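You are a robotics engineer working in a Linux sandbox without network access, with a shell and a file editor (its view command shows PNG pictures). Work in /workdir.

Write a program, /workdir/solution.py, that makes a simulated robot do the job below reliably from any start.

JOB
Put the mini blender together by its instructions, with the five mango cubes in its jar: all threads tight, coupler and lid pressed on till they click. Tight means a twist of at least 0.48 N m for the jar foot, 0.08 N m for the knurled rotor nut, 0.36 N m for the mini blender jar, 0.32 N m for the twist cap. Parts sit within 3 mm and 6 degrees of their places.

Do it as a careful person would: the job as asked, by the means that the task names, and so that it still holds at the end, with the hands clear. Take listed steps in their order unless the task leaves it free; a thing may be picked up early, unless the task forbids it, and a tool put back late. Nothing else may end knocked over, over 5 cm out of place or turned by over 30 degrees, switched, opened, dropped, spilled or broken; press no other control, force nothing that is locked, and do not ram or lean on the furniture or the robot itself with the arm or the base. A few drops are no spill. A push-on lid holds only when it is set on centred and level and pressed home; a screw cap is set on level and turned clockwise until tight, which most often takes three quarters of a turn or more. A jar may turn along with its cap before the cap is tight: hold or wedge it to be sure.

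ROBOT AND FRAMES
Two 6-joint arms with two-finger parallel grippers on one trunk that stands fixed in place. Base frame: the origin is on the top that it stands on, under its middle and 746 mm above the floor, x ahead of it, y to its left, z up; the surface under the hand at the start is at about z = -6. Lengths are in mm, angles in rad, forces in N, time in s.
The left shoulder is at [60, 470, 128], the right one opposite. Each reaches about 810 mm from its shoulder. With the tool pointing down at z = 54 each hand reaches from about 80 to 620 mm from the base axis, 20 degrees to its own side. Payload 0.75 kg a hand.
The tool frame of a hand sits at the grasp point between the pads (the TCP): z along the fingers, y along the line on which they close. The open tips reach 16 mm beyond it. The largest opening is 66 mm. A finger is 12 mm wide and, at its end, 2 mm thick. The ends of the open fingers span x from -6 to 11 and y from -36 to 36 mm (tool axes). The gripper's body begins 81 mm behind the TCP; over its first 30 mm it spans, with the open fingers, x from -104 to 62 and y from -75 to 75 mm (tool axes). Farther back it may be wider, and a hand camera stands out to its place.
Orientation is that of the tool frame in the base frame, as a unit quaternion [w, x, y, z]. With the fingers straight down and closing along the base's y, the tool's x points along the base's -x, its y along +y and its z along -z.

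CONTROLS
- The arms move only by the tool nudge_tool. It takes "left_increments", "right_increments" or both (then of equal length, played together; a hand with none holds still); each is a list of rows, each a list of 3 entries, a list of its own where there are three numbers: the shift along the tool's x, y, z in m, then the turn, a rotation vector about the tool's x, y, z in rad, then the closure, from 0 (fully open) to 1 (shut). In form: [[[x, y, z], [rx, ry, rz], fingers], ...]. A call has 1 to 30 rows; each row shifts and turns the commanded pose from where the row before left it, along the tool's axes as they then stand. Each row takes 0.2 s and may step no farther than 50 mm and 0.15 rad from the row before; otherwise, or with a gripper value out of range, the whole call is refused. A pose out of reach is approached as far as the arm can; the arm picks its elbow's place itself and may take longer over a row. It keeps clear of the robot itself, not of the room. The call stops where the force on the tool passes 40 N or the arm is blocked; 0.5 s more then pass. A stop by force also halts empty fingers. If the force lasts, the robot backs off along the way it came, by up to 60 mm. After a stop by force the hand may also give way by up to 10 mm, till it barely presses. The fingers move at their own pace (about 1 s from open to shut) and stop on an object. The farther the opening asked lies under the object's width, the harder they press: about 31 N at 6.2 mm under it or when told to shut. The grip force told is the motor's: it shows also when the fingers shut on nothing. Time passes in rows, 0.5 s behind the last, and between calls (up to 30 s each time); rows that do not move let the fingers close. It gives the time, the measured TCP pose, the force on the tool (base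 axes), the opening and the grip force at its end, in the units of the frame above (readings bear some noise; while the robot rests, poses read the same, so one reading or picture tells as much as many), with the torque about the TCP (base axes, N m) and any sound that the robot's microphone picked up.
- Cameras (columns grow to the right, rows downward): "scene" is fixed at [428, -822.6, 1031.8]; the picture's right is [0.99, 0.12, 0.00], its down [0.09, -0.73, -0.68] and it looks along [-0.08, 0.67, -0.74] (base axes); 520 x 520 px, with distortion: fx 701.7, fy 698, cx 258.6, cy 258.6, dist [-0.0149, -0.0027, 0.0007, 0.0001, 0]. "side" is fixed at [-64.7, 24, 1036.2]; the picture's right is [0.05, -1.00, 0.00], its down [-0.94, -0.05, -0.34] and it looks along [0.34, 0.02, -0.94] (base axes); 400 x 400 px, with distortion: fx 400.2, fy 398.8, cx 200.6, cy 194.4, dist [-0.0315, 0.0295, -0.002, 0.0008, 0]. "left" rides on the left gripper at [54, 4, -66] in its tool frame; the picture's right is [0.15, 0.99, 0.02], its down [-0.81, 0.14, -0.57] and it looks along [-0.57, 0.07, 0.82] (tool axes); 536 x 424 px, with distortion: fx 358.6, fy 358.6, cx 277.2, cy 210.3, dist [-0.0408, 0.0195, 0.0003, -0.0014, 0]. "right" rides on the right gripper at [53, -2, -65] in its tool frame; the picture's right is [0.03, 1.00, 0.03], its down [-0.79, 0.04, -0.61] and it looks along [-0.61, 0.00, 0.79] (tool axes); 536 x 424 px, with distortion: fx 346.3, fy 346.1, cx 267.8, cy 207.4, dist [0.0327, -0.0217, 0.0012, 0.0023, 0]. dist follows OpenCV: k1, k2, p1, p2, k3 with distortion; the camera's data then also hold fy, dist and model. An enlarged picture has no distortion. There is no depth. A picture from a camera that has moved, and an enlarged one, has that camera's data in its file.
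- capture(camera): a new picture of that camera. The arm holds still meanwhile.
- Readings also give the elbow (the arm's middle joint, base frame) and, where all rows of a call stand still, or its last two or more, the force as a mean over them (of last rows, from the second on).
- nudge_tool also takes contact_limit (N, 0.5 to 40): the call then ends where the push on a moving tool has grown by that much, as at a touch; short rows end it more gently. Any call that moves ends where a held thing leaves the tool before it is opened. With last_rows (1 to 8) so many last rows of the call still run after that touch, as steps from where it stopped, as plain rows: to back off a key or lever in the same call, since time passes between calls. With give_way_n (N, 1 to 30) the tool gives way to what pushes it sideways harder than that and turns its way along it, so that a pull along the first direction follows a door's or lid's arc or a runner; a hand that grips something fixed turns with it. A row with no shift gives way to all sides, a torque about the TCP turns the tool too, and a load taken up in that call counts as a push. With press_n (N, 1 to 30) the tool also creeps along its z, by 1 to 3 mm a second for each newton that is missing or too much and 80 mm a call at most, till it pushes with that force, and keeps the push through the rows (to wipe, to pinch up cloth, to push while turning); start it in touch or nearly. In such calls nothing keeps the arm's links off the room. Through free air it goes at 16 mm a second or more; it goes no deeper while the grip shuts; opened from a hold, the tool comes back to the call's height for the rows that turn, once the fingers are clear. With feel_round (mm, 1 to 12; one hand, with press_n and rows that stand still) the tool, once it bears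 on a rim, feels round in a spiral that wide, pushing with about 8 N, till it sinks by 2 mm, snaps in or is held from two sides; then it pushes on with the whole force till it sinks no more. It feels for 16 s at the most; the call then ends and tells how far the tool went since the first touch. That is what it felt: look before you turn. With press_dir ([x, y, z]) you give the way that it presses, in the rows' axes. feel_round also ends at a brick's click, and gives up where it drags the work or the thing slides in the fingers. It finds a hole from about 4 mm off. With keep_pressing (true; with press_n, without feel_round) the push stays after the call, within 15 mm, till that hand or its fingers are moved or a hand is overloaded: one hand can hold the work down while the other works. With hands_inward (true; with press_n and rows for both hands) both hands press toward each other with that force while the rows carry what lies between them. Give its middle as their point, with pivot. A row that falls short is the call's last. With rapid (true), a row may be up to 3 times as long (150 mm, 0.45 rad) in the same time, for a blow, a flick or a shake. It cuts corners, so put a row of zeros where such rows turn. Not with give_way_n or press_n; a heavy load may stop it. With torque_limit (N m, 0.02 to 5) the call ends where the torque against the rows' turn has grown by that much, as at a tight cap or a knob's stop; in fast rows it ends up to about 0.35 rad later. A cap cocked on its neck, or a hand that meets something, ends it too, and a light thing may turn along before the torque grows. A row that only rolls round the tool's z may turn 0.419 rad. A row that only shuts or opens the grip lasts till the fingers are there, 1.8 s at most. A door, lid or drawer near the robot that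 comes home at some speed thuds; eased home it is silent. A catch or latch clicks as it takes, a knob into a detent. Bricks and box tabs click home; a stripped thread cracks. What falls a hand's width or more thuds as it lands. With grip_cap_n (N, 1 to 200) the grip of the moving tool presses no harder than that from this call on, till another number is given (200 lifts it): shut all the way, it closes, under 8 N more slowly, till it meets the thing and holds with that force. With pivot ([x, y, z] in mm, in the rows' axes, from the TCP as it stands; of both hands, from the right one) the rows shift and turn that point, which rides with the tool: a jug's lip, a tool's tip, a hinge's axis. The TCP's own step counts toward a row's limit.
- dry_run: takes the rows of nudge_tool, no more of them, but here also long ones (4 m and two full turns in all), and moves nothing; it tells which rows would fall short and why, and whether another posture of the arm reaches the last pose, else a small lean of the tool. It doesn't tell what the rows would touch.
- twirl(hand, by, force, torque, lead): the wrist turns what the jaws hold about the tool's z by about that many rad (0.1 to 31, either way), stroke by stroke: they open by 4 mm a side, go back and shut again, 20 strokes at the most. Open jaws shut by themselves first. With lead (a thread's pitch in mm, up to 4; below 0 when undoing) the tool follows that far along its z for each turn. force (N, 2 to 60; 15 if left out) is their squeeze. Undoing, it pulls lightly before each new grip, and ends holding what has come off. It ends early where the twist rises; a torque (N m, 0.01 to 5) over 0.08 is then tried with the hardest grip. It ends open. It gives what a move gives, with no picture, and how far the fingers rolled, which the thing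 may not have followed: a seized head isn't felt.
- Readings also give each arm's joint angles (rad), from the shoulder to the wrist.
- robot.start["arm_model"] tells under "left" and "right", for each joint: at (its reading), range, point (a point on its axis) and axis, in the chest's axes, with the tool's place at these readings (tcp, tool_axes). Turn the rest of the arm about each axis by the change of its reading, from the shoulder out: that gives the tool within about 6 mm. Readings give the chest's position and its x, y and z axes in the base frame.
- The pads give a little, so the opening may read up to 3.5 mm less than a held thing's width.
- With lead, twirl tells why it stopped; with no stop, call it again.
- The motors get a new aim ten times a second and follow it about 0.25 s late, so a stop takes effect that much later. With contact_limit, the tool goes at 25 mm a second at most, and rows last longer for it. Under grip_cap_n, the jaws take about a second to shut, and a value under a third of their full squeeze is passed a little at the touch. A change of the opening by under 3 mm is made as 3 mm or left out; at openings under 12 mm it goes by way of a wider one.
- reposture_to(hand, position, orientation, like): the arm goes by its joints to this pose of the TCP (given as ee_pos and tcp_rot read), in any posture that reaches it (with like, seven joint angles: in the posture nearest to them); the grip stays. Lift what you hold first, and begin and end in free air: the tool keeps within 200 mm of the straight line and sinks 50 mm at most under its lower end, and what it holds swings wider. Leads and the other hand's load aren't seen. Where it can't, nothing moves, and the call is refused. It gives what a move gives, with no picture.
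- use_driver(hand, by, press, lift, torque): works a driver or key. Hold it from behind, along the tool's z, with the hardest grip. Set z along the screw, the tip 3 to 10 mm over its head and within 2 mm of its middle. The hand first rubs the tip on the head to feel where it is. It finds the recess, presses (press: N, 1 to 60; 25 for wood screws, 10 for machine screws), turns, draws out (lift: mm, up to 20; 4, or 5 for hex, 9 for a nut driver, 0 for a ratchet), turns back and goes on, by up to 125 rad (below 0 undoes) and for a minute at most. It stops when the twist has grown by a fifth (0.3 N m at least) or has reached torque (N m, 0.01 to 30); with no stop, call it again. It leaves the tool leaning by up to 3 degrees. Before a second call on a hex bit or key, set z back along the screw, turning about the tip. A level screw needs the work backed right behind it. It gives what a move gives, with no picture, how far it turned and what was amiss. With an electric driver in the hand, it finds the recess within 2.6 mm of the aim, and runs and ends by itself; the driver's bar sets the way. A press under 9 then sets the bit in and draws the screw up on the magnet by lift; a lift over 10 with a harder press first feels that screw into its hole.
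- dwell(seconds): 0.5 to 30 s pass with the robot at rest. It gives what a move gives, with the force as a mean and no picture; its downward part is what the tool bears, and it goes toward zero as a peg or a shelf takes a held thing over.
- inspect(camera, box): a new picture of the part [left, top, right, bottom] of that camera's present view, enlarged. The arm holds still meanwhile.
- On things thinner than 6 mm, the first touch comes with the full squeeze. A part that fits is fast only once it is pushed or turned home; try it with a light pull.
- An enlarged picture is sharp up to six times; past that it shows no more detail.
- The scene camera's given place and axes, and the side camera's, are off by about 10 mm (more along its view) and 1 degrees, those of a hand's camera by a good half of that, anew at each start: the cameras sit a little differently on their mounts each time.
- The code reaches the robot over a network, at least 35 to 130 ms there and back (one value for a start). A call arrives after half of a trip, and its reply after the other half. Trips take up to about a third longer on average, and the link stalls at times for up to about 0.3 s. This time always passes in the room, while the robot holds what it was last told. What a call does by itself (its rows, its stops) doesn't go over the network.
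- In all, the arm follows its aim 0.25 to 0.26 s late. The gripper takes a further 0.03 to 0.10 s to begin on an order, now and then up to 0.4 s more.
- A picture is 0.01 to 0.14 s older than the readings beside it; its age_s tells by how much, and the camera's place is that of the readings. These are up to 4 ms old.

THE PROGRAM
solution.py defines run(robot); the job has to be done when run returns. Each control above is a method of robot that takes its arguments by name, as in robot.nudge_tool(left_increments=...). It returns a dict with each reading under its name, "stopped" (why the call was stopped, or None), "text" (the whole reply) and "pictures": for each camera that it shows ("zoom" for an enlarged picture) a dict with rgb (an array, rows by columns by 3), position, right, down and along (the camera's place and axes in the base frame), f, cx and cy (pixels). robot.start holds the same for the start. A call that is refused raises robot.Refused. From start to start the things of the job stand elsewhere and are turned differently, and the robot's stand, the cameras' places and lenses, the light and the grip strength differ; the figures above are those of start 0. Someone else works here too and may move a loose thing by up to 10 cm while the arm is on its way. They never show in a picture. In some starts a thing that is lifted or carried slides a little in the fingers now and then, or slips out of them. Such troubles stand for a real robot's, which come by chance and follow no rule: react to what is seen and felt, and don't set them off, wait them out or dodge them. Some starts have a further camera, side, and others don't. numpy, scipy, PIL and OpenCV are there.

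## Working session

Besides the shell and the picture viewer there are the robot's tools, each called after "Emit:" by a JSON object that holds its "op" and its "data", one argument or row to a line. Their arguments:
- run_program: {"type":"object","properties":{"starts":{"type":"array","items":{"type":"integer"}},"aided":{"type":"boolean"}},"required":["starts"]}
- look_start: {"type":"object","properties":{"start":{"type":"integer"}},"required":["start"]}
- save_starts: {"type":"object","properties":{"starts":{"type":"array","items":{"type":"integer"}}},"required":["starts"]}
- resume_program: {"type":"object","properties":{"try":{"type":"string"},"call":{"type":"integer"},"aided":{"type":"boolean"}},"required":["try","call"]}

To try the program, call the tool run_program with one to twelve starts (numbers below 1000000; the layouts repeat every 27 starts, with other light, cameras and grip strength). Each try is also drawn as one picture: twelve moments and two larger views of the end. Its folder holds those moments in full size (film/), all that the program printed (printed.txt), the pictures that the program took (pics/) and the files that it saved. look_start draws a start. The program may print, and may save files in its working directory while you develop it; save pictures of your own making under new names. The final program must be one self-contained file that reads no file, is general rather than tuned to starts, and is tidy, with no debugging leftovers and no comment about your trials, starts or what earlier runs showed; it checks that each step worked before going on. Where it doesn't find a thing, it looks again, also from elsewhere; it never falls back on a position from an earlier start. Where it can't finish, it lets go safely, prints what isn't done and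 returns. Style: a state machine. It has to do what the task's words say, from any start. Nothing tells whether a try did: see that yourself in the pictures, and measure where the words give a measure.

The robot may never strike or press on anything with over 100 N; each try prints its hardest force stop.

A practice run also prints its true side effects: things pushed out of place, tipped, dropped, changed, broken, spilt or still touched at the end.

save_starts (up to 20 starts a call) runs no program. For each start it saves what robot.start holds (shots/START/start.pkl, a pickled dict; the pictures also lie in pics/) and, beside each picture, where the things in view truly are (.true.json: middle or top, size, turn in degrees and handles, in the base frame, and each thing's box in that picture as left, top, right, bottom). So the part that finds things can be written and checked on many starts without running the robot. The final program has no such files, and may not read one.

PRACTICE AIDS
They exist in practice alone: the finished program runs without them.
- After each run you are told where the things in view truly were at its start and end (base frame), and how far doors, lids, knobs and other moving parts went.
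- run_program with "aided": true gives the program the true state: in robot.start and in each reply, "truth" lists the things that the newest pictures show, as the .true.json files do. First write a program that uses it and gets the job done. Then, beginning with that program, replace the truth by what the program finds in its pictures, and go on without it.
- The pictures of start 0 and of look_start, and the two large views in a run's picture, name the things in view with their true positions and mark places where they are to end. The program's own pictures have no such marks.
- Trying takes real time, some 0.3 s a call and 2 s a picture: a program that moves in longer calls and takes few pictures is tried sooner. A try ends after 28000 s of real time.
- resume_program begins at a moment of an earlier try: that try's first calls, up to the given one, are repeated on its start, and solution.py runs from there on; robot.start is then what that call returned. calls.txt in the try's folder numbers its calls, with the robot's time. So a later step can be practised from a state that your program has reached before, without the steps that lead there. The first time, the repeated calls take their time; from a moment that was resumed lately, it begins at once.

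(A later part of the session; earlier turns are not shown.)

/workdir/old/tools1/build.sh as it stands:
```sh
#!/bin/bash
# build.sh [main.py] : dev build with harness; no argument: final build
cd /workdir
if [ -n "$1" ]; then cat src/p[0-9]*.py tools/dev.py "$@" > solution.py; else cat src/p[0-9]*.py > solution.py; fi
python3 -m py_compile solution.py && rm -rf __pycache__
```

Emit:
{"op": "run_program", "data": {
  "starts": [1,5,8],
  "aided": true
}}

```text
start 1: the program ran to its end; ended at 254 s after 137 calls; force stops 0; side effects: none; picture: runs/046_start1/film.png
truly, at the start (base frame, mm): mini blender base middle [315.0, 88.0, 43.0], turned 100.0 degrees; four-winged rotor middle [282.0, 394.0, 7.0], turned -156.0 degrees; sealing ring middle [429.0, 393.0, 24.0], turned 77.0 degrees; mango cube middle [279.0, -289.0, 17.0], turned -31.0 degrees; mango cube middle [315.0, 331.0, 9.0], turned 89.0 degrees; mango cube middle [326.0, -282.0, 17.0], turned -90.0 degrees; mango cube middle [280.0, -250.0, 17.0], turned -104.0 degrees; mango cube middle [152.0, -254.0, 5.0], turned 67.0 degrees; drive coupler middle [270.0, 253.0, 7.0], turned 90.0 degrees; jar foot middle [436.0, 268.0, 24.0], turned 10.0 degrees; knurled rotor nut middle [340.0, -232.0, 15.0], turned 108.0 degrees; mini blender jar middle [450.0, -186.0, 63.0], turned 136.0 degrees; mini blender lid middle [294.0, -135.0, 14.0], turned -166.0 degrees; twist cap middle [448.0, -309.0, 12.0], turned 149.0 degrees; small fruit board middle [320.0, -270.0, 3.0], turned 89.0 degrees; blender jar tray middle [366.0, -203.0, 2.0], turned -91.0 degrees
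truly, at the end (base frame, mm): mini blender base middle [315.0, 88.0, 43.0], turned 100.0 degrees; four-winged rotor middle [282.0, 395.0, 7.0], turned -156.0 degrees; sealing ring middle [429.0, 393.0, 24.0], turned 77.0 degrees; mango cube middle [279.0, -289.0, 17.0], turned -31.0 degrees; mango cube middle [315.0, 331.0, 9.0], turned 89.0 degrees; mango cube middle [326.0, -282.0, 17.0], turned -90.0 degrees; mango cube middle [280.0, -250.0, 17.0], turned -104.0 degrees; mango cube middle [152.0, -254.0, 5.0], turned 67.0 degrees; drive coupler middle [315.0, 88.0, 87.0], turned 34.0 degrees; jar foot middle [436.0, 268.0, 24.0], turned 10.0 degrees; knurled rotor nut middle [340.0, -232.0, 15.0], turned 108.0 degrees; mini blender jar middle [450.0, -186.0, 63.0], turned 136.0 degrees; mini blender lid middle [294.0, -135.0, 14.0], turned -166.0 degrees; twist cap middle [448.0, -309.0, 12.0], turned 149.0 degrees; blender parts tray middle [354.0, 338.0, 9.0], turned -91.0 degrees; blender jar tray middle [366.0, -203.0, 2.0], turned -91.0 degrees

start 5: the program ran to its end; ended at 401 s after 155 calls; force stops 0; side effects: none; picture: runs/046_start5/film.png
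truly, at the start (base frame, mm): mini blender base middle [353.0, 67.0, 43.0], turned -34.0 degrees; four-winged rotor middle [258.0, 418.0, 6.0], turned -77.0 degrees; sealing ring middle [405.0, 414.0, 25.0], turned -80.0 degrees; mango cube middle [292.0, 325.0, 9.0], turned 36.0 degrees; mango cube middle [409.0, -270.0, 16.0], turned 19.0 degrees; mango cube middle [367.0, -223.0, 16.0], turned 30.0 degrees; mango cube middle [362.0, -277.0, 16.0], turned 114.0 degrees; mango cube middle [220.0, -314.0, 5.0], turned 29.0 degrees; drive coupler middle [233.0, 288.0, 6.0], turned 5.0 degrees; jar foot middle [428.0, 300.0, 24.0], turned 7.0 degrees; knurled rotor nut middle [427.0, -237.0, 14.0], turned 168.0 degrees; mini blender jar middle [463.0, -123.0, 65.0], turned -178.0 degrees; mini blender lid middle [331.0, -143.0, 14.0], turned 45.0 degrees; twist cap middle [502.0, -247.0, 12.0], turned 164.0 degrees; blender jar tray middle [398.0, -189.0, 1.0], turned -80.0 degrees; small fruit board middle [363.0, -256.0, 2.0], turned -84.0 degrees
truly, at the end (base frame, mm): mini blender base middle [353.0, 67.0, 43.0], turned -34.0 degrees; four-winged rotor middle [258.0, 418.0, 6.0], turned -77.0 degrees; sealing ring middle [405.0, 414.0, 25.0], turned -80.0 degrees; mango cube middle [292.0, 325.0, 9.0], turned 36.0 degrees; mango cube middle [409.0, -270.0, 16.0], turned 19.0 degrees; mango cube middle [367.0, -223.0, 16.0], turned 30.0 degrees; mango cube middle [362.0, -277.0, 16.0], turned 114.0 degrees; mango cube middle [220.0, -314.0, 5.0], turned 29.0 degrees; drive coupler middle [233.0, 288.0, 6.0], turned 5.0 degrees; jar foot middle [428.0, 300.0, 24.0], turned 7.0 degrees; knurled rotor nut middle [427.0, -237.0, 14.0], turned 168.0 degrees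; mini blender jar middle [463.0, -123.0, 65.0], turned -178.0 degrees; mini blender lid middle [331.0, -143.0, 14.0], turned 45.0 degrees; twist cap middle [502.0, -247.0, 12.0], turned 164.0 degrees; ripe mango bottle middle [327.0, -587.0, 66.0], turned 1.0 degrees; blender parts tray middle [331.0, 348.0, 8.0], turned -84.0 degrees
coupler, pick: no hand gets at it
coupler, pick: no hand gets at it
coupler, pick: no hand gets at it
coupler, pick: no hand gets at it
coupler, pick: no hand gets at it
coupler, pick: no hand gets at it
Not done: coupler, jar foot, rotor, rotor nut, sealing ring, jar, mango cube, mango cube, mango cube, mango cube, mango cube, lid, twist cap

start 8: the program ran to its end; ended at 387 s after 217 calls; force stops 0; side effects: none; picture: runs/046_start8/film.png
truly, at the start (base frame, mm): mini blender base middle [280.0, -47.0, 45.0], turned 68.0 degrees; four-winged rotor middle [242.0, 362.0, 8.0], turned -85.0 degrees; sealing ring middle [387.0, 307.0, 26.0], turned 75.0 degrees; mango cube middle [99.0, -269.0, 19.0], turned -72.0 degrees; mango cube middle [260.0, 268.0, 11.0], turned 70.0 degrees; mango cube middle [145.0, -341.0, 19.0], turned 83.0 degrees; mango cube middle [151.0, -281.0, 19.0], turned 31.0 degrees; mango cube middle [-18.0, -270.0, 7.0], turned -176.0 degrees; drive coupler middle [202.0, 193.0, 8.0], turned 140.0 degrees; jar foot middle [344.0, 186.0, 26.0], turned 44.0 degrees; knurled rotor nut middle [88.0, -332.0, 16.0], turned -165.0 degrees; mini blender jar middle [287.0, -238.0, 66.0], turned -97.0 degrees; mini blender lid middle [143.0, -181.0, 16.0], turned -35.0 degrees; twist cap middle [253.0, -345.0, 14.0], turned -98.0 degrees; green mango bottle middle [157.0, -637.0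, 66.0], turned -1.0 degrees; blender parts tray middle [305.0, 264.0, 11.0], turned -102.0 degrees
truly, at the end (base frame, mm): mini blender base middle [280.0, -47.0, 45.0], turned 68.0 degrees; four-winged rotor middle [242.0, 362.0, 8.0], turned -85.0 degrees; sealing ring middle [387.0, 307.0, 26.0], turned 75.0 degrees; mango cube middle [99.0, -269.0, 19.0], turned -72.0 degrees; mango cube middle [260.0, 268.0, 11.0], turned 70.0 degrees; mango cube middle [145.0, -341.0, 19.0], turned 83.0 degrees; mango cube middle [151.0, -281.0, 19.0], turned 31.0 degrees; mango cube middle [-18.0, -270.0, 7.0], turned -176.0 degrees; drive coupler middle [280.0, -47.0, 89.0], turned -59.0 degrees; jar foot middle [344.0, 186.0, 26.0], turned 44.0 degrees; knurled rotor nut middle [88.0, -332.0, 16.0], turned -165.0 degrees; mini blender jar middle [287.0, -238.0, 66.0], turned -97.0 degrees; mini blender lid middle [143.0, -181.0, 16.0], turned -35.0 degrees; twist cap middle [253.0, -345.0, 14.0], turned -98.0 degrees; blender parts tray middle [305.0, 264.0, 11.0], turned -102.0 degrees; blender jar tray middle [193.0, -262.0, 4.0], turned -102.0 degrees
```

```bash
cd /workdir && ls && wc -l src/*.py tools/* && cat tools/build.sh && cat tools/dev.py
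```

```text
exp
old
pics
runs
shots
solution.py
src
start0
tools
   63 src/dev0.py
  107 src/p00_head.py
  350 src/p10_vision.py
  222 src/p20_shapes.py
  219 src/p30_arm.py
  144 src/p40_survey.py
  122 src/p50_room.py
  141 src/p60_finder.py
  130 src/p70_plans.py
  330 src/p80_job.py
    6 tools/build.sh
   85 tools/dev.py
    7 tools/ed.py
   25 tools/geo.py
   53 tools/lib.py
   14 tools/mont.py
    7 tools/truth.py
 2025 total
#!/bin/bash
# build.sh final | build.sh ["python lines appended to the dev build"]
cd /workdir
if [ "$1" = final ]; then cat src/p[0-9]*.py | grep -v '^ *#D ' > solution.py
else (cat src/p[0-9]*.py | sed 's/^\( *\)#D /\1/'; cat tools/dev.py; printf '%s\n' "$@") > solution.py; fi
python3 -m py_compile solution.py && rm -rf __pycache__


# ---------------------------------------------------------------- DEV HARNESS (not in the final program)
import pickle, sys, os, types, time, builtins, traceback
np.set_printoptions(precision=2,suppress=True,linewidth=240)
TRUE={BASE:'mini blender base',COUPLER:'drive coupler',FOOT:'jar foot',ROTOR:'four-winged rotor',NUT:'knurled rotor nut',RING:'sealing ring',JAR:'mini blender jar',LID:'mini blender lid',CAP:'twist cap',CUBE:'mango cube'}
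SPY=None; LOGF=None; RESUME=None; STOP=None; FIX=None; T0=time.time()
class Done(Exception): pass
def log(*a):
    if LOGF is None: return builtins.print(*a)
    builtins.print(f'[{SPY.n}]',*a,file=LOGF,flush=True)
def print(*a,**k):
    builtins.print(*a,**k)
    if LOGF: log('!!',*a)
class Spy:
    def __init__(s,robot,n=0):
        s.r=robot; s.start=robot.start; s.Refused=robot.Refused; s.n=n; s.truth={}; s.cubes=[]; s.note(robot.start); s.f=open('log.pkl','wb'); s.v=open('views.pkl','wb'); s.pics=0; s.t=0
    def note(s,r):
        for t in r.get('truth') or []:
            s.truth[t['name']]=t
            if t['name']=='mango cube': s.cubes=[c for c in s.cubes if np.linalg.norm(np.subtract(c['centre'],t['centre']))>12]+[t]
    def __getattr__(s,name):
        def f(**k):
            r=getattr(s.r,name)(**k); s.n+=1; s.note(r); s.pics+=name in('inspect','capture'); s.t=r.get('time_s',s.t)
            pickle.dump((s.n,name,k,{a:b for a,b in r.items() if a not in('pictures','text')}),s.f); s.f.flush()
            known=('time_s','left_','right_','chest','truth','pictures','text','stopped','left joints','right joints','stops so far','head pan')
            ex={a:b for a,b in r.items() if not a.startswith(known)}
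            if r['stopped'] or (ex and name not in('inspect','capture')): log('   >>',name,r['stopped'] or '',ex or '')
            return r
        return f
def true_frame(t):
    c=np.array(t['centre'],float); c[2]-=t['size'][2]/2; y=np.radians(t['yaw']); c[2]=(c[2]+t['foot_top_z'][0])/2
    if t['name']=='mini blender jar': c-=heading(y)*(t['size'][0]-t['size'][1])/2
    return pose(rot(y*UP),c)
def off(part,frame):
    T=SPY.cubes if part is CUBE else [SPY.truth[TRUE[part]]] if TRUE[part] in SPY.truth else []
    if not T: return f'at {frame[:3,3].round(1)}'
    return f'at {frame[:3,3].round(1)} off {min((frame[:3,3]-true_frame(t)[:3,3] for t in T),key=np.linalg.norm).round(1)}'
def truly(part):
    t,b=SPY.truth.get(TRUE[part]),SPY.truth.get(TRUE[BASE])
    if not t or not b: return ''
    l=SPY.truth.get(TRUE[LID]) if part is CAP else None
    return f"TRUE {((true_frame(t)-true_frame(b))[:3,3]-part.seat*JOB.room.scale*UP).round(1)} yaw {t['yaw']:.0f} tilt {t['tilt']} base yaw {b['yaw']:.0f} tilt {b['tilt']} {b['centre'][:2]}"+(f" lid yaw {l['yaw']:.0f}" if l else '')
def measured(job,expected,own,other,part,seat):
    rel=lambda a,b:f'{(a.place-b.place).round(1)}({a.support:.2f})' if a.support else '--'
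    log('  measure',job.part.name,'rel',(part.place-seat.place).round(1),'tilt',np.degrees(part.frame[:2,2]).round(1),'| moved',(part.place-expected.place).round(1),'own',rel(own[0],part),rel(own[1],seat),'other',rel(other[0],part),rel(other[1],seat),truly(job.part))
def named(o):
    for k,v in globals().items():
        if v is o: return k
class _P(pickle.Pickler):
    def persistent_id(s,o):
        if o is SPY: return 'robot'
        if isinstance(o,(type,types.FunctionType)) and globals().get(o.__name__) is o and o.__module__==_P.__module__: return o.__name__
        if isinstance(o,(Part,Block)): return named(o)
        if isinstance(o,np.ndarray) and o.size>100000: return 'None'
class _U(pickle.Unpickler):
    def persistent_load(s,p): return SPY if p=='robot' else globals().get(p)
def keep(view,**k):
    B=[(b.faces,f) if isinstance(b,Block) else (b,f) for b,f in view.blockers]
    _P(SPY.v).dump(dict(n=SPY.n,pic=SPY.pics-1,frame=view.frame,blockers=B,truth=dict(SPY.truth),cubes=SPY.cubes,state=STATE,part=JOB.to_do and JOB.part,built=list(JOB.room.built),scale=JOB.room.scale,**k)); SPY.v.flush()
def seen(camera,view,shape,guess,found,radius,tilt,any_turn):
    kind=[p for p in TRUE if p.shape.rings is shape.rings and p.shape.lumps is shape.lumps]
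    keep(view,kind=kind[0] if kind else None,shape=None if kind else shape,guess=guess,found=found,args=(radius,tilt,any_turn),hand=camera.arm.name)
    if found.support<shape.enough: log('   unseen',camera.arm.name,kind[0].name if kind else 'stack',round(found.support,2))
def scanned(view,centre,hints): keep(view,kind='scan',centre=centre,hints=hints)
def draw(view,items,name): pass
def enter(job,state):
    global JOB,STATE
    JOB=job; STATE=state.__name__
    os.makedirs('ck',exist_ok=True)
    if not os.path.exists(f'ck/{SPY.n}.pkl'):
        with open(f'ck/{SPY.n}.pkl','wb') as f: _P(f).dump((job,state.__name__))
    tag=f"{job.part.name if job.to_do else ''}:{STATE}"
    log('==',tag,f'sim {SPY.t:.0f}s real {time.time()-T0:.0f}s cpu {time.process_time():.0f}s')
    if STOP and STOP in tag and SPY.n>(RESUME[1] if RESUME else 0): raise Done
def run(robot):
    global SPY,LOGF
    LOGF=open('dev.txt','w'); SPY=Spy(robot,RESUME[1] if RESUME else 0)
    if RESUME:
        job,state=_U(open(f'/workdir/runs/{RESUME[0]}/ck/{RESUME[1]}.pkl','rb')).load()
        if FIX: state=FIX(job) or state
    else: job,state=Job(SPY),'calibrate'
    try: job.work(getattr(job,state))
    except Done: pass
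    except Exception: log(traceback.format_exc()); raise
```

```bash
cd /workdir && cat src/p00_head.py src/p10_vision.py
```

```text
"""Assemble the mini blender with two arms, guided by the hand cameras."""
from copy import copy
from functools import lru_cache
from itertools import product
from typing import NamedTuple

import cv2
import numpy as np
from scipy.linalg import block_diag
from scipy.spatial import ConvexHull
from scipy.spatial.transform import Rotation

HANDS = ("left", "right")
X_AXIS, Y_AXIS, UP = np.eye(3)


# ---------------------------------------------------------------- geometry (mm, rad)

def rot(vector):
    return Rotation.from_rotvec(np.asarray(vector, float)).as_matrix()


def rotvec(matrix):
    return Rotation.from_matrix(matrix).as_rotvec()


def unit(vector):
    return vector / (np.linalg.norm(vector, axis=-1, keepdims=True) + 1e-12)


def wrap(angle, period=2 * np.pi):
    return (angle + period / 2) % period - period / 2


def bearing(vector):
    return np.arctan2(vector[1], vector[0])


def heading(angle):
    return np.array([np.cos(angle), np.sin(angle), 0.0])


def pose(rotation=None, position=(0, 0, 0)):
    frame = np.eye(4)
    frame[:3, 3] = position
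    if rotation is not None:
        frame[:3, :3] = rotation
    return frame


def inverse(frame):
    return pose(frame[:3, :3].T, -frame[:3, :3].T @ frame[:3, 3])


def apply(frame, points):
    return np.asarray(points, float) @ frame[:3, :3].T + frame[:3, 3]


def shift(x=0.0, y=0.0, z=0.0):
    return pose(None, (x, y, z))


def spin(angle):
    return pose(rot(angle * UP))


def motion(twist):
    """The small motion with this shift and rotation vector."""
    return pose(rot(twist[3:]), twist[:3])


def twist_of(frame):
    return np.r_[frame[:3, 3], rotvec(frame[:3, :3])]


def swing(start, end):
    """The shortest rotation that takes one direction to another."""
    normal = np.cross(start, end)
    return rot(unit(normal) * np.arctan2(np.linalg.norm(normal), start @ end))


def turned(frame, centre, angle):
    """A pose turned clockwise about the upright axis through a point."""
    return shift(*centre) @ spin(-angle) @ shift(*-centre) @ frame


def raised(frame, height):
    return shift(z=height) @ frame


def apart(first, second):
    """The level distance between two points."""
    return np.hypot(first[0] - second[0], first[1] - second[1])


def ball(centre, radius):
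    return centre + radius * np.vstack([np.eye(3), -np.eye(3)])


def tilt_of(frame):
    return np.arccos(np.clip(frame[2, 2], -1, 1))


def upright(frame):
    return pose(swing(frame[:3, 2], UP) @ frame[:3, :3], frame[:3, 3])


# ---------------------------------------------------------------- fitting shapes to pictures

# What an edge looks like: the colour channel that grows across it, from inside to outside.
LIGHTER, REDDER, WARMER = np.eye(3)
ANY = np.zeros(3)
OPPONENT = np.array([[1 / 3, 1, 0.5], [1 / 3, -1, 0.5], [1 / 3, 0, -1]], np.float32)


class View:
    """A picture with its camera; frame is where the camera is believed to be."""

    def __init__(self, picture):
        self.rgb = picture["rgb"]
        axes = np.array([picture["right"], picture["down"], picture["along"]]).T
        self.frame = pose(rot(rotvec(axes)), picture["position"])
        self.focal = np.array([picture["f"], picture.get("fy", picture["f"])])
        self.centre = np.array([picture["cx"], picture["cy"]])
        self.dist = np.asarray(picture.get("dist", np.zeros(5)), float)
        self.size = np.array(self.rgb.shape[1::-1])
        self.blockers = []                  # bodies that hide things, with their poses
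        self.colours = self.rgb.astype(np.float32) + 20
        self._blurred = {}

    @property
    def eye(self):
        return self.frame[:3, 3]

    def pixels(self, points):
        local = (points - self.eye) @ self.frame[:3, :3]
        depth = np.maximum(local[..., 2], 1.0)
        x, y = local[..., 0] / depth, local[..., 1] / depth
        k1, k2, p1, p2, k3 = self.dist
        r2 = np.minimum(x * x + y * y, 2.0)
        gain = 1 + r2 * (k1 + r2 * (k2 + r2 * k3))
        flat = [x * gain + 2 * p1 * x * y + p2 * (r2 + 2 * x * x),
                y * gain + 2 * p2 * x * y + p1 * (r2 + 2 * y * y)]
        return np.stack(flat, -1) * self.focal + self.centre

    def on_level(self, pixel, height):
        """Where the ray through a pixel meets a level plane."""
        flat = (np.asarray(pixel, float) - self.centre) / self.focal
        flat = cv2.undistortPoints(flat.reshape(1, 1, 2), np.eye(3), self.dist).ravel()
        ray = self.frame[:3, :3] @ np.r_[flat, 1]
        return self.eye + ray * (height - self.eye[2]) / ray[2]

    def density(self, point):
        """Pixels per millimetre at a point."""
        return self.focal[0] / max((point - self.eye) @ self.frame[:3, 2], 30.0)

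    def holds(self, pixels, margin=2):
        within = (pixels > margin) & (pixels < self.size - 1 - margin)
        return within[..., 0] & within[..., 1]

    def sees(self, points):
        clear = self.holds(self.pixels(points))
        for body, frame in self.blockers:
            back = inverse(frame)
            clear &= ~body.hides(apply(back, points), apply(back, self.eye))
        return clear

    def sample(self, pixels, blur):
        """The colour channels at an array of pixels (rows by columns by 2)."""
        step = round(2 * np.log2(max(blur, 0.7)))
        if step not in self._blurred:
            self._blurred[step] = cv2.GaussianBlur(self.colours, (0, 0), 2 ** (step / 2))
        return cv2.remap(self._blurred[step], np.clip(pixels, -9, 9999).astype(np.float32), None,
                         cv2.INTER_LINEAR, borderMode=cv2.BORDER_REPLICATE)


class Block:
    """A convex body: the planes of its faces, and points spread over its skin."""

    def __init__(self, corners, margin=0.0):
        hull = ConvexHull(corners)
        self.faces = np.unique(hull.equations.round(6), axis=0) - [0, 0, 0, margin]
        pairs = {tuple(sorted((face[k], face[k - 1]))) for face in hull.simplices for k in range(3)}
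        self.skin = np.vstack([np.linspace(start, end, int(np.linalg.norm(end - start) / 14) + 2)
                               for start, end in hull.points[sorted(pairs), :]])

    def hides(self, points, eye):
        outside = points @ self.faces[:, :3].T + self.faces[:, 3]
        rate = (eye - points) @ self.faces[:, :3].T + 1e-9
        enter = np.where(rate < 0, -outside / rate, 0).max(1)
        leave = np.where(rate > 0, -outside / rate, 1).min(1)
        return np.maximum(enter, 0) < leave


def silhouette(corners, eye, count=64):
    """Points and tangents along the outline of a convex body."""
    ray = unit(eye - corners.mean(0))
    flat = (corners - eye) @ swing(UP, ray)
    flat = flat[:, :2] / -flat[:, 2:]
    order = ConvexHull(flat).vertices
    order = np.r_[order, order[0]]
    way = np.r_[0, np.linalg.norm(np.diff(flat[order], axis=0), axis=1).cumsum()]
    share, index = np.modf(np.interp((np.arange(count) + 0.5) / count * way[-1], way, np.arange(len(way))))
    start, end = corners[order[index.astype(int)]], corners[order[index.astype(int) + 1]]
    return start + share[:, None] * (end - start), unit(end - start)


class Shape(NamedTuple):
    """The edges of a part that stands on its origin, with z up.

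    walls:    (r, z, r, z) stretches of its round section, which hide edges behind them
    rings:    (r, z, look) circles
    flanks:   (r, z, r, z, look) stretches of wall whose outline shows
    lines:    (start, end, look) straight edges; outside is to their right, seen from above
    rods:     (start, end, radius, look) round bars whose outline shows
    lumps:    (corners, look) convex bodies whose outline shows
    period:   the turn after which it looks the same again, unless it is round
    enough:   the share of its edges that a picture has to bear out
    vague:    by how much its radius may seem larger or smaller
    """

    walls: tuple = ()
    rings: tuple = ()
    flanks: tuple = ()
    lines: tuple = ()
    rods: tuple = ()
    lumps: tuple = ()
    period: float = 0.0
    enough: float = 0.55
    vague: float = 0.12
    scale: float = 1.0

    def sized(self, scale):
        return self._replace(scale=scale)

    def hides(self, points, eye):
        points, eye = points / self.scale, eye / self.scale
        hidden = np.zeros(len(points), bool)
        ray = unit(eye - points)
        for r0, z0, r1, z1 in self.walls:
            z1 += 1e-3 * (z1 == z0)
            slope = (r1 - r0) / (z1 - z0)
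            radius, growth = r0 + slope * (points[:, 2] - z0), slope * ray[:, 2]
            a = (ray[:, :2] ** 2).sum(1) - growth ** 2 + 1e-12
            b = (points[:, :2] * ray[:, :2]).sum(1) - radius * growth
            square = b * b - a * ((points[:, :2] ** 2).sum(1) - radius ** 2)
            for sign in (-1, 1):
                way = (-b + sign * np.sqrt(np.abs(square))) / a
                z = points[:, 2] + way * ray[:, 2]
                hidden |= (square > 0) & (way > 0.8) & ((z - z0) * (z - z1) <= 0)
        return hidden

    def edges(self, eye):
        """Points on the edges seen from the eye: positions, tangents, looks and edge numbers."""
        lines, near = list(self.lines), eye / self.scale
        pieces = [(*silhouette(corners, near), look) for corners, look in self.lumps]
        for r, z, look in self.rings:
            angle = np.linspace(0, 2 * np.pi, int(np.clip(20 * np.sqrt(r), 24, 130)), endpoint=False)
            cos, sin = np.cos(angle), np.sin(angle)
            pieces.append((np.c_[r * cos, r * sin, z + 0 * cos], np.c_[-sin, cos, 0 * cos], look))
        for r0, z0, r1, z1, look in self.flanks:
            ratio = (r0 + (r1 - r0) * (near[2] - z0) / (z1 - z0)) / (np.hypot(*near[:2]) + 1e-9)
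            for side in (-1, 1) if abs(ratio) < 0.8 else ():
                out = heading(bearing(near) + side * np.arccos(ratio))
                lines.append((*[r0 * out + z0 * UP, r1 * out + z1 * UP][::side], look))
        for start, end, radius, look in self.rods:
            out = radius * unit(np.cross(np.subtract(end, start), near - start))
            lines += [(start + out, end + out, look), (end - out, start - out, look)]
        for start, end, look in lines:
            run = np.subtract(end, start, dtype=float)
            count = int(np.clip(np.linalg.norm(run), 3, 24))
            along = (np.arange(count)[:, None] + 1) / (count + 1)
            pieces.append((start + along * run, np.tile(unit(run), (count, 1)), look))
        number = np.repeat(np.arange(len(pieces)), [len(piece[0]) for piece in pieces])
        points = np.vstack([piece[0] for piece in pieces]) * self.scale
        tangents = np.vstack([piece[1] for piece in pieces])
        looks = np.array([piece[2] for piece in pieces])[number]
        shown = ~self.hides(points, eye)
        return points[shown], tangents[shown], looks[shown], number[shown]

    @property
    def points(self):
        return self._replace(walls=()).edges(1e3 * UP)[0]

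    @property
    def radius(self):
        return np.hypot(*self.points[:, :2].T).max()

    def turns(self, step):
        """Turns about z that try all the ways it can stand, moving its edges by about this step."""
        count = int(self.period * self.radius / step) + 1
        return [spin(self.period * k / count) for k in range(count)]


class Trace:
    """The visible edges of a shape at a pose, as they fall in a view."""

    def __init__(self, view, shape, frame, most=2000):
        edges = shape.edges(apply(inverse(frame), view.eye))
        shown = view.sees(apply(frame, edges[0]))
        thinned = np.flatnonzero(shown)[::shown.sum() // most + 1]
        self.local, tangents, self.looks, self.number = (column[thinned] for column in edges)
        self.view, self.frame, self.share = view, frame, shown.mean()
        self.points = apply(frame, self.local)
        self.pixels = view.pixels(self.points)
        ahead = unit(view.pixels(apply(frame, self.local + 0.1 * tangents)) - self.pixels)
        self.normals = np.c_[-ahead[:, 1], ahead[:, 0]]

    def rates(self):
        """How far each edge point moves outward in the picture per unit of the shape's twist."""
        steps = [axis + 0 * self.local for axis in np.eye(3)] + [np.cross(axis, self.local) for axis in np.eye(3)]
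        moved = self.view.pixels(apply(self.frame, self.local + 1e-3 * np.array(steps)))
        return 1e3 * ((moved - self.pixels) * self.normals).sum(2).T

    def contrast(self, change):
        """The strength of colour changes (edge points by any by 3) as each edge expects them."""
        signed = np.einsum("nkc,nc->nk", change, self.looks)
        return np.where(self.looks.any(1)[:, None], signed, np.sqrt(np.einsum("nkc,nkc->nk", change, change)))

    def nearest_edges(self, reach, faint):
        """For each point the offset of the likeliest edge within reach (px), and its weight."""
        step = max(0.5, reach / 10)
        offsets = np.arange(-round(reach / step) - 2, round(reach / step) + 3) * step
        colours = self.view.sample(self.pixels[:, None] + offsets[:, None] * self.normals[:, None], step)
        change = np.gradient(colours, axis=1) / colours.mean(1, keepdims=True) @ OPPONENT * max(1, 1 / step)
        mixed = 2 * change
        for way in (-1, 1):
            joined = np.roll(self.number, way) == self.number
            mixed += np.where(joined[:, None, None], np.roll(change, way, 0), change)
        strength = self.contrast(mixed / 4)
        before, here, after = strength[:, :-2], strength[:, 1:-1], strength[:, 2:]
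        merit = np.sqrt(np.maximum(here, 0)) * (here >= before) * (here >= after)
        merit *= np.exp(-(offsets[1:-1] / reach) ** 2)
        best = np.arange(len(merit)), merit.argmax(1)
        bend = np.maximum(2 * here[best] - before[best] - after[best], 1e-9)
        fine = np.clip((after[best] - before[best]) / (2 * bend), -0.5, 0.5)
        weight = (merit[best] > 0) * here[best] ** 2 / (here[best] ** 2 + faint ** 2)
        return offsets[1:-1][best[1]] + fine * step, weight

    def agreement(self, shifts, blur, faint):
        """How well the edges match the picture (up to 1) with the shape moved by each shift."""
        pixels = self.view.pixels(self.points[:, None] + shifts)
        across = self.normals[:, None] * max(blur, 1.0)
        along = across[..., ::-1] * [1, -1]
        ratios = (self.view.sample(pixels + way, blur) / self.view.sample(pixels - way, blur) for way in (across, along))
        out, side = (self.contrast(np.log(ratio) @ OPPONENT) / 2 for ratio in ratios)
        match = (out * np.abs(out) - side ** 2 * ~self.looks.any(1)[:, None]) / (out ** 2 + side ** 2 + faint ** 2)
        return (match * self.view.holds(pixels)).mean(0)


class Estimate:
    """A pose, and the covariance of its shift and turn along the base's axes."""

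    def __init__(self, frame, doubt, support=0.0):
        self.frame = frame
        self.doubt = np.diag(np.square(doubt, dtype=float)) if np.ndim(doubt) == 1 else doubt
        self.support = support              # the share of edges that bear it out

    @property
    def place(self):
        return self.frame[:3, 3]

    def refined(self, other):
        """This estimate and another one together; the turn about z is the other's."""
        lean = swing(self.frame[:3, 2], other.frame[:3, 2])
        gain = self.doubt @ np.linalg.inv(self.doubt + other.doubt)
        step = gain @ np.r_[other.place - self.place, rotvec(lean)]
        frame = pose(rot(step[3:] * [1, 1, 0]) @ lean.T @ other.frame[:3, :3], self.place + step[:3])
        return Estimate(frame, self.doubt - gain @ self.doubt, max(self.support, other.support))


def fused(own, other, offset=1.2):
    """Two arms' estimates of the same things together; the other's may all be off by about this offset."""
    weights = [np.linalg.inv((mine.doubt + theirs.doubt)[:3, :3]) for mine, theirs in zip(own, other)]
    pull = sum(weight @ (mine.place - theirs.place) for weight, mine, theirs in zip(weights, own, other))
    across = shift(*np.linalg.solve(sum(weights) + np.eye(3) / offset ** 2, pull))
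    return [mine.refined(Estimate(across @ theirs.frame, theirs.doubt, theirs.support))
            for mine, theirs in zip(own, other)]


def rotated(doubt, axes):
    return block_diag(axes, axes) @ doubt @ block_diag(axes, axes).T


def fit(view, shape, guess, spread, reach=3.0, anchor=None, faint=0.006):
    """Pull a shape onto the edges within reach (mm); spread is how far its twist may stray from the anchor.

    Returns its pose, the information matrix of that, the share of edges found, and the edges."""
    frame, anchor = guess, guess if anchor is None else anchor
    prior = np.diag(1 / np.square(spread))
    for remaining in (1, 0.8, 0.6, 0.4, 0.25, 0.15, 0, 0):
        trace = Trace(view, shape, frame)
        if len(trace.points) < 20 or trace.share < 0.2:
            return guess, np.zeros((6, 6)), 0.0, trace
        density = view.density(trace.points.mean(0))
        span = max(remaining * reach * density, 0.5 * density, 2.0)
        offset, weight = trace.nearest_edges(span, faint)
        rates, strayed, step = trace.rates(), twist_of(inverse(anchor) @ frame), np.zeros(6)
        for width in (1.0, 0.6, 0.4, 0.3):
            agree = weight / (1 + ((offset - rates @ step) / (width * span)) ** 2) ** 2
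            weighted = rates.T * agree / (0.5 * span) ** 2
            step = np.linalg.solve(weighted @ rates + prior, weighted @ offset - prior @ strayed)
        frame = frame @ motion(step)
    return frame, weighted @ rates, np.mean(weight * (np.abs(offset - rates @ step) < 0.4 * span)), trace


def grid(radius, step):
    """Points of a square grid within a circle."""
    line = np.arange(-(radius // step), radius // step + 1) * step
    points = np.stack(np.meshgrid(line, line, [0]), -1).reshape(-1, 3)
    return points[np.linalg.norm(points, axis=1) <= radius]


def search(view, shape, guesses, shifts, step, faint=0.01, count=3):
    """The best few poses among the guesses moved by the shifts, with their scores."""
    found = []
    for guess in guesses:
        trace = Trace(view, shape, guess, 160)
        if len(trace.points) < 12:
            continue
        blur = 0.6 * step * view.density(trace.points.mean(0))
        likely = shifts
        if len(shifts) > 1000:
            likely = shifts[np.argsort(-Trace(view, shape, guess, 24).agreement(shifts, blur, faint))[:1000]]
        scores = trace.agreement(likely, blur, faint)
        found += [(scores[k], shift(*likely[k]) @ guess) for k in np.argsort(-scores)[:8 * count]]
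    best = []
    for score, frame in sorted(found, key=lambda item: -item[0]):
        if len(best) < count and all(np.linalg.norm((frame - other)[:3, 3]) > 2.5 * step for _, other in best):
            best.append((score, frame))
    return best


def match(view, shape, guess, radius, tilt=0.01, any_turn=False):
    """The best estimate for a shape within a radius (mm) and a tilt (rad) of a guess."""
    spread = [radius, radius, radius, tilt, tilt, 0.15 if shape.period else 1e-4]
    ray = unit(apply(guess, shape.points.mean(0)) - view.eye)
    starts = [guess @ turn for turn in shape.turns(max(3, radius / 4))] if any_turn else [guess]
    fits, span = [fit(view, shape, guess, spread, 1.5)], radius
    while span > 1.4:
        step = max(span / 10, 0.4)
        starts = [shift(*depth * span * ray) @ start for start in starts for depth in (-0.5, 0, 0.5)]
        for _, start in search(view, shape, starts, grid(span, step) @ swing(UP, ray).T, step, count=4):
            fits += [fit(view, shape, start, spread, reach * step, pose(upright(start)[:3, :3] if any_turn else guess[:3, :3], guess[:3, 3])) for reach in (1.5, 4)]
        frame, information, support, trace = max(fits, key=lambda found: found[2])
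        starts, span = [frame], span / 4
    if not support:
        return Estimate(guess, spread)
    doubt = 4 * np.linalg.inv(information + np.diag(1 / np.square(spread)))
    lever, height = np.eye(6), trace.local[:, 2].mean()
    lever[0, 4], lever[1, 3] = -height, height
    doubt = rotated(doubt + lever @ np.diag([0.3, 0.3, 0.4, 0.004, 0.004, 0.01]) ** 2 @ lever.T, frame[:3, :3])
    misjudged_size = (frame[:3, 3] - view.eye) * shape.vague / np.median(np.hypot(*trace.local[:, :2].T))
    doubt[:3, :3] += np.outer(misjudged_size, misjudged_size)
    return Estimate(frame, doubt, support)
```

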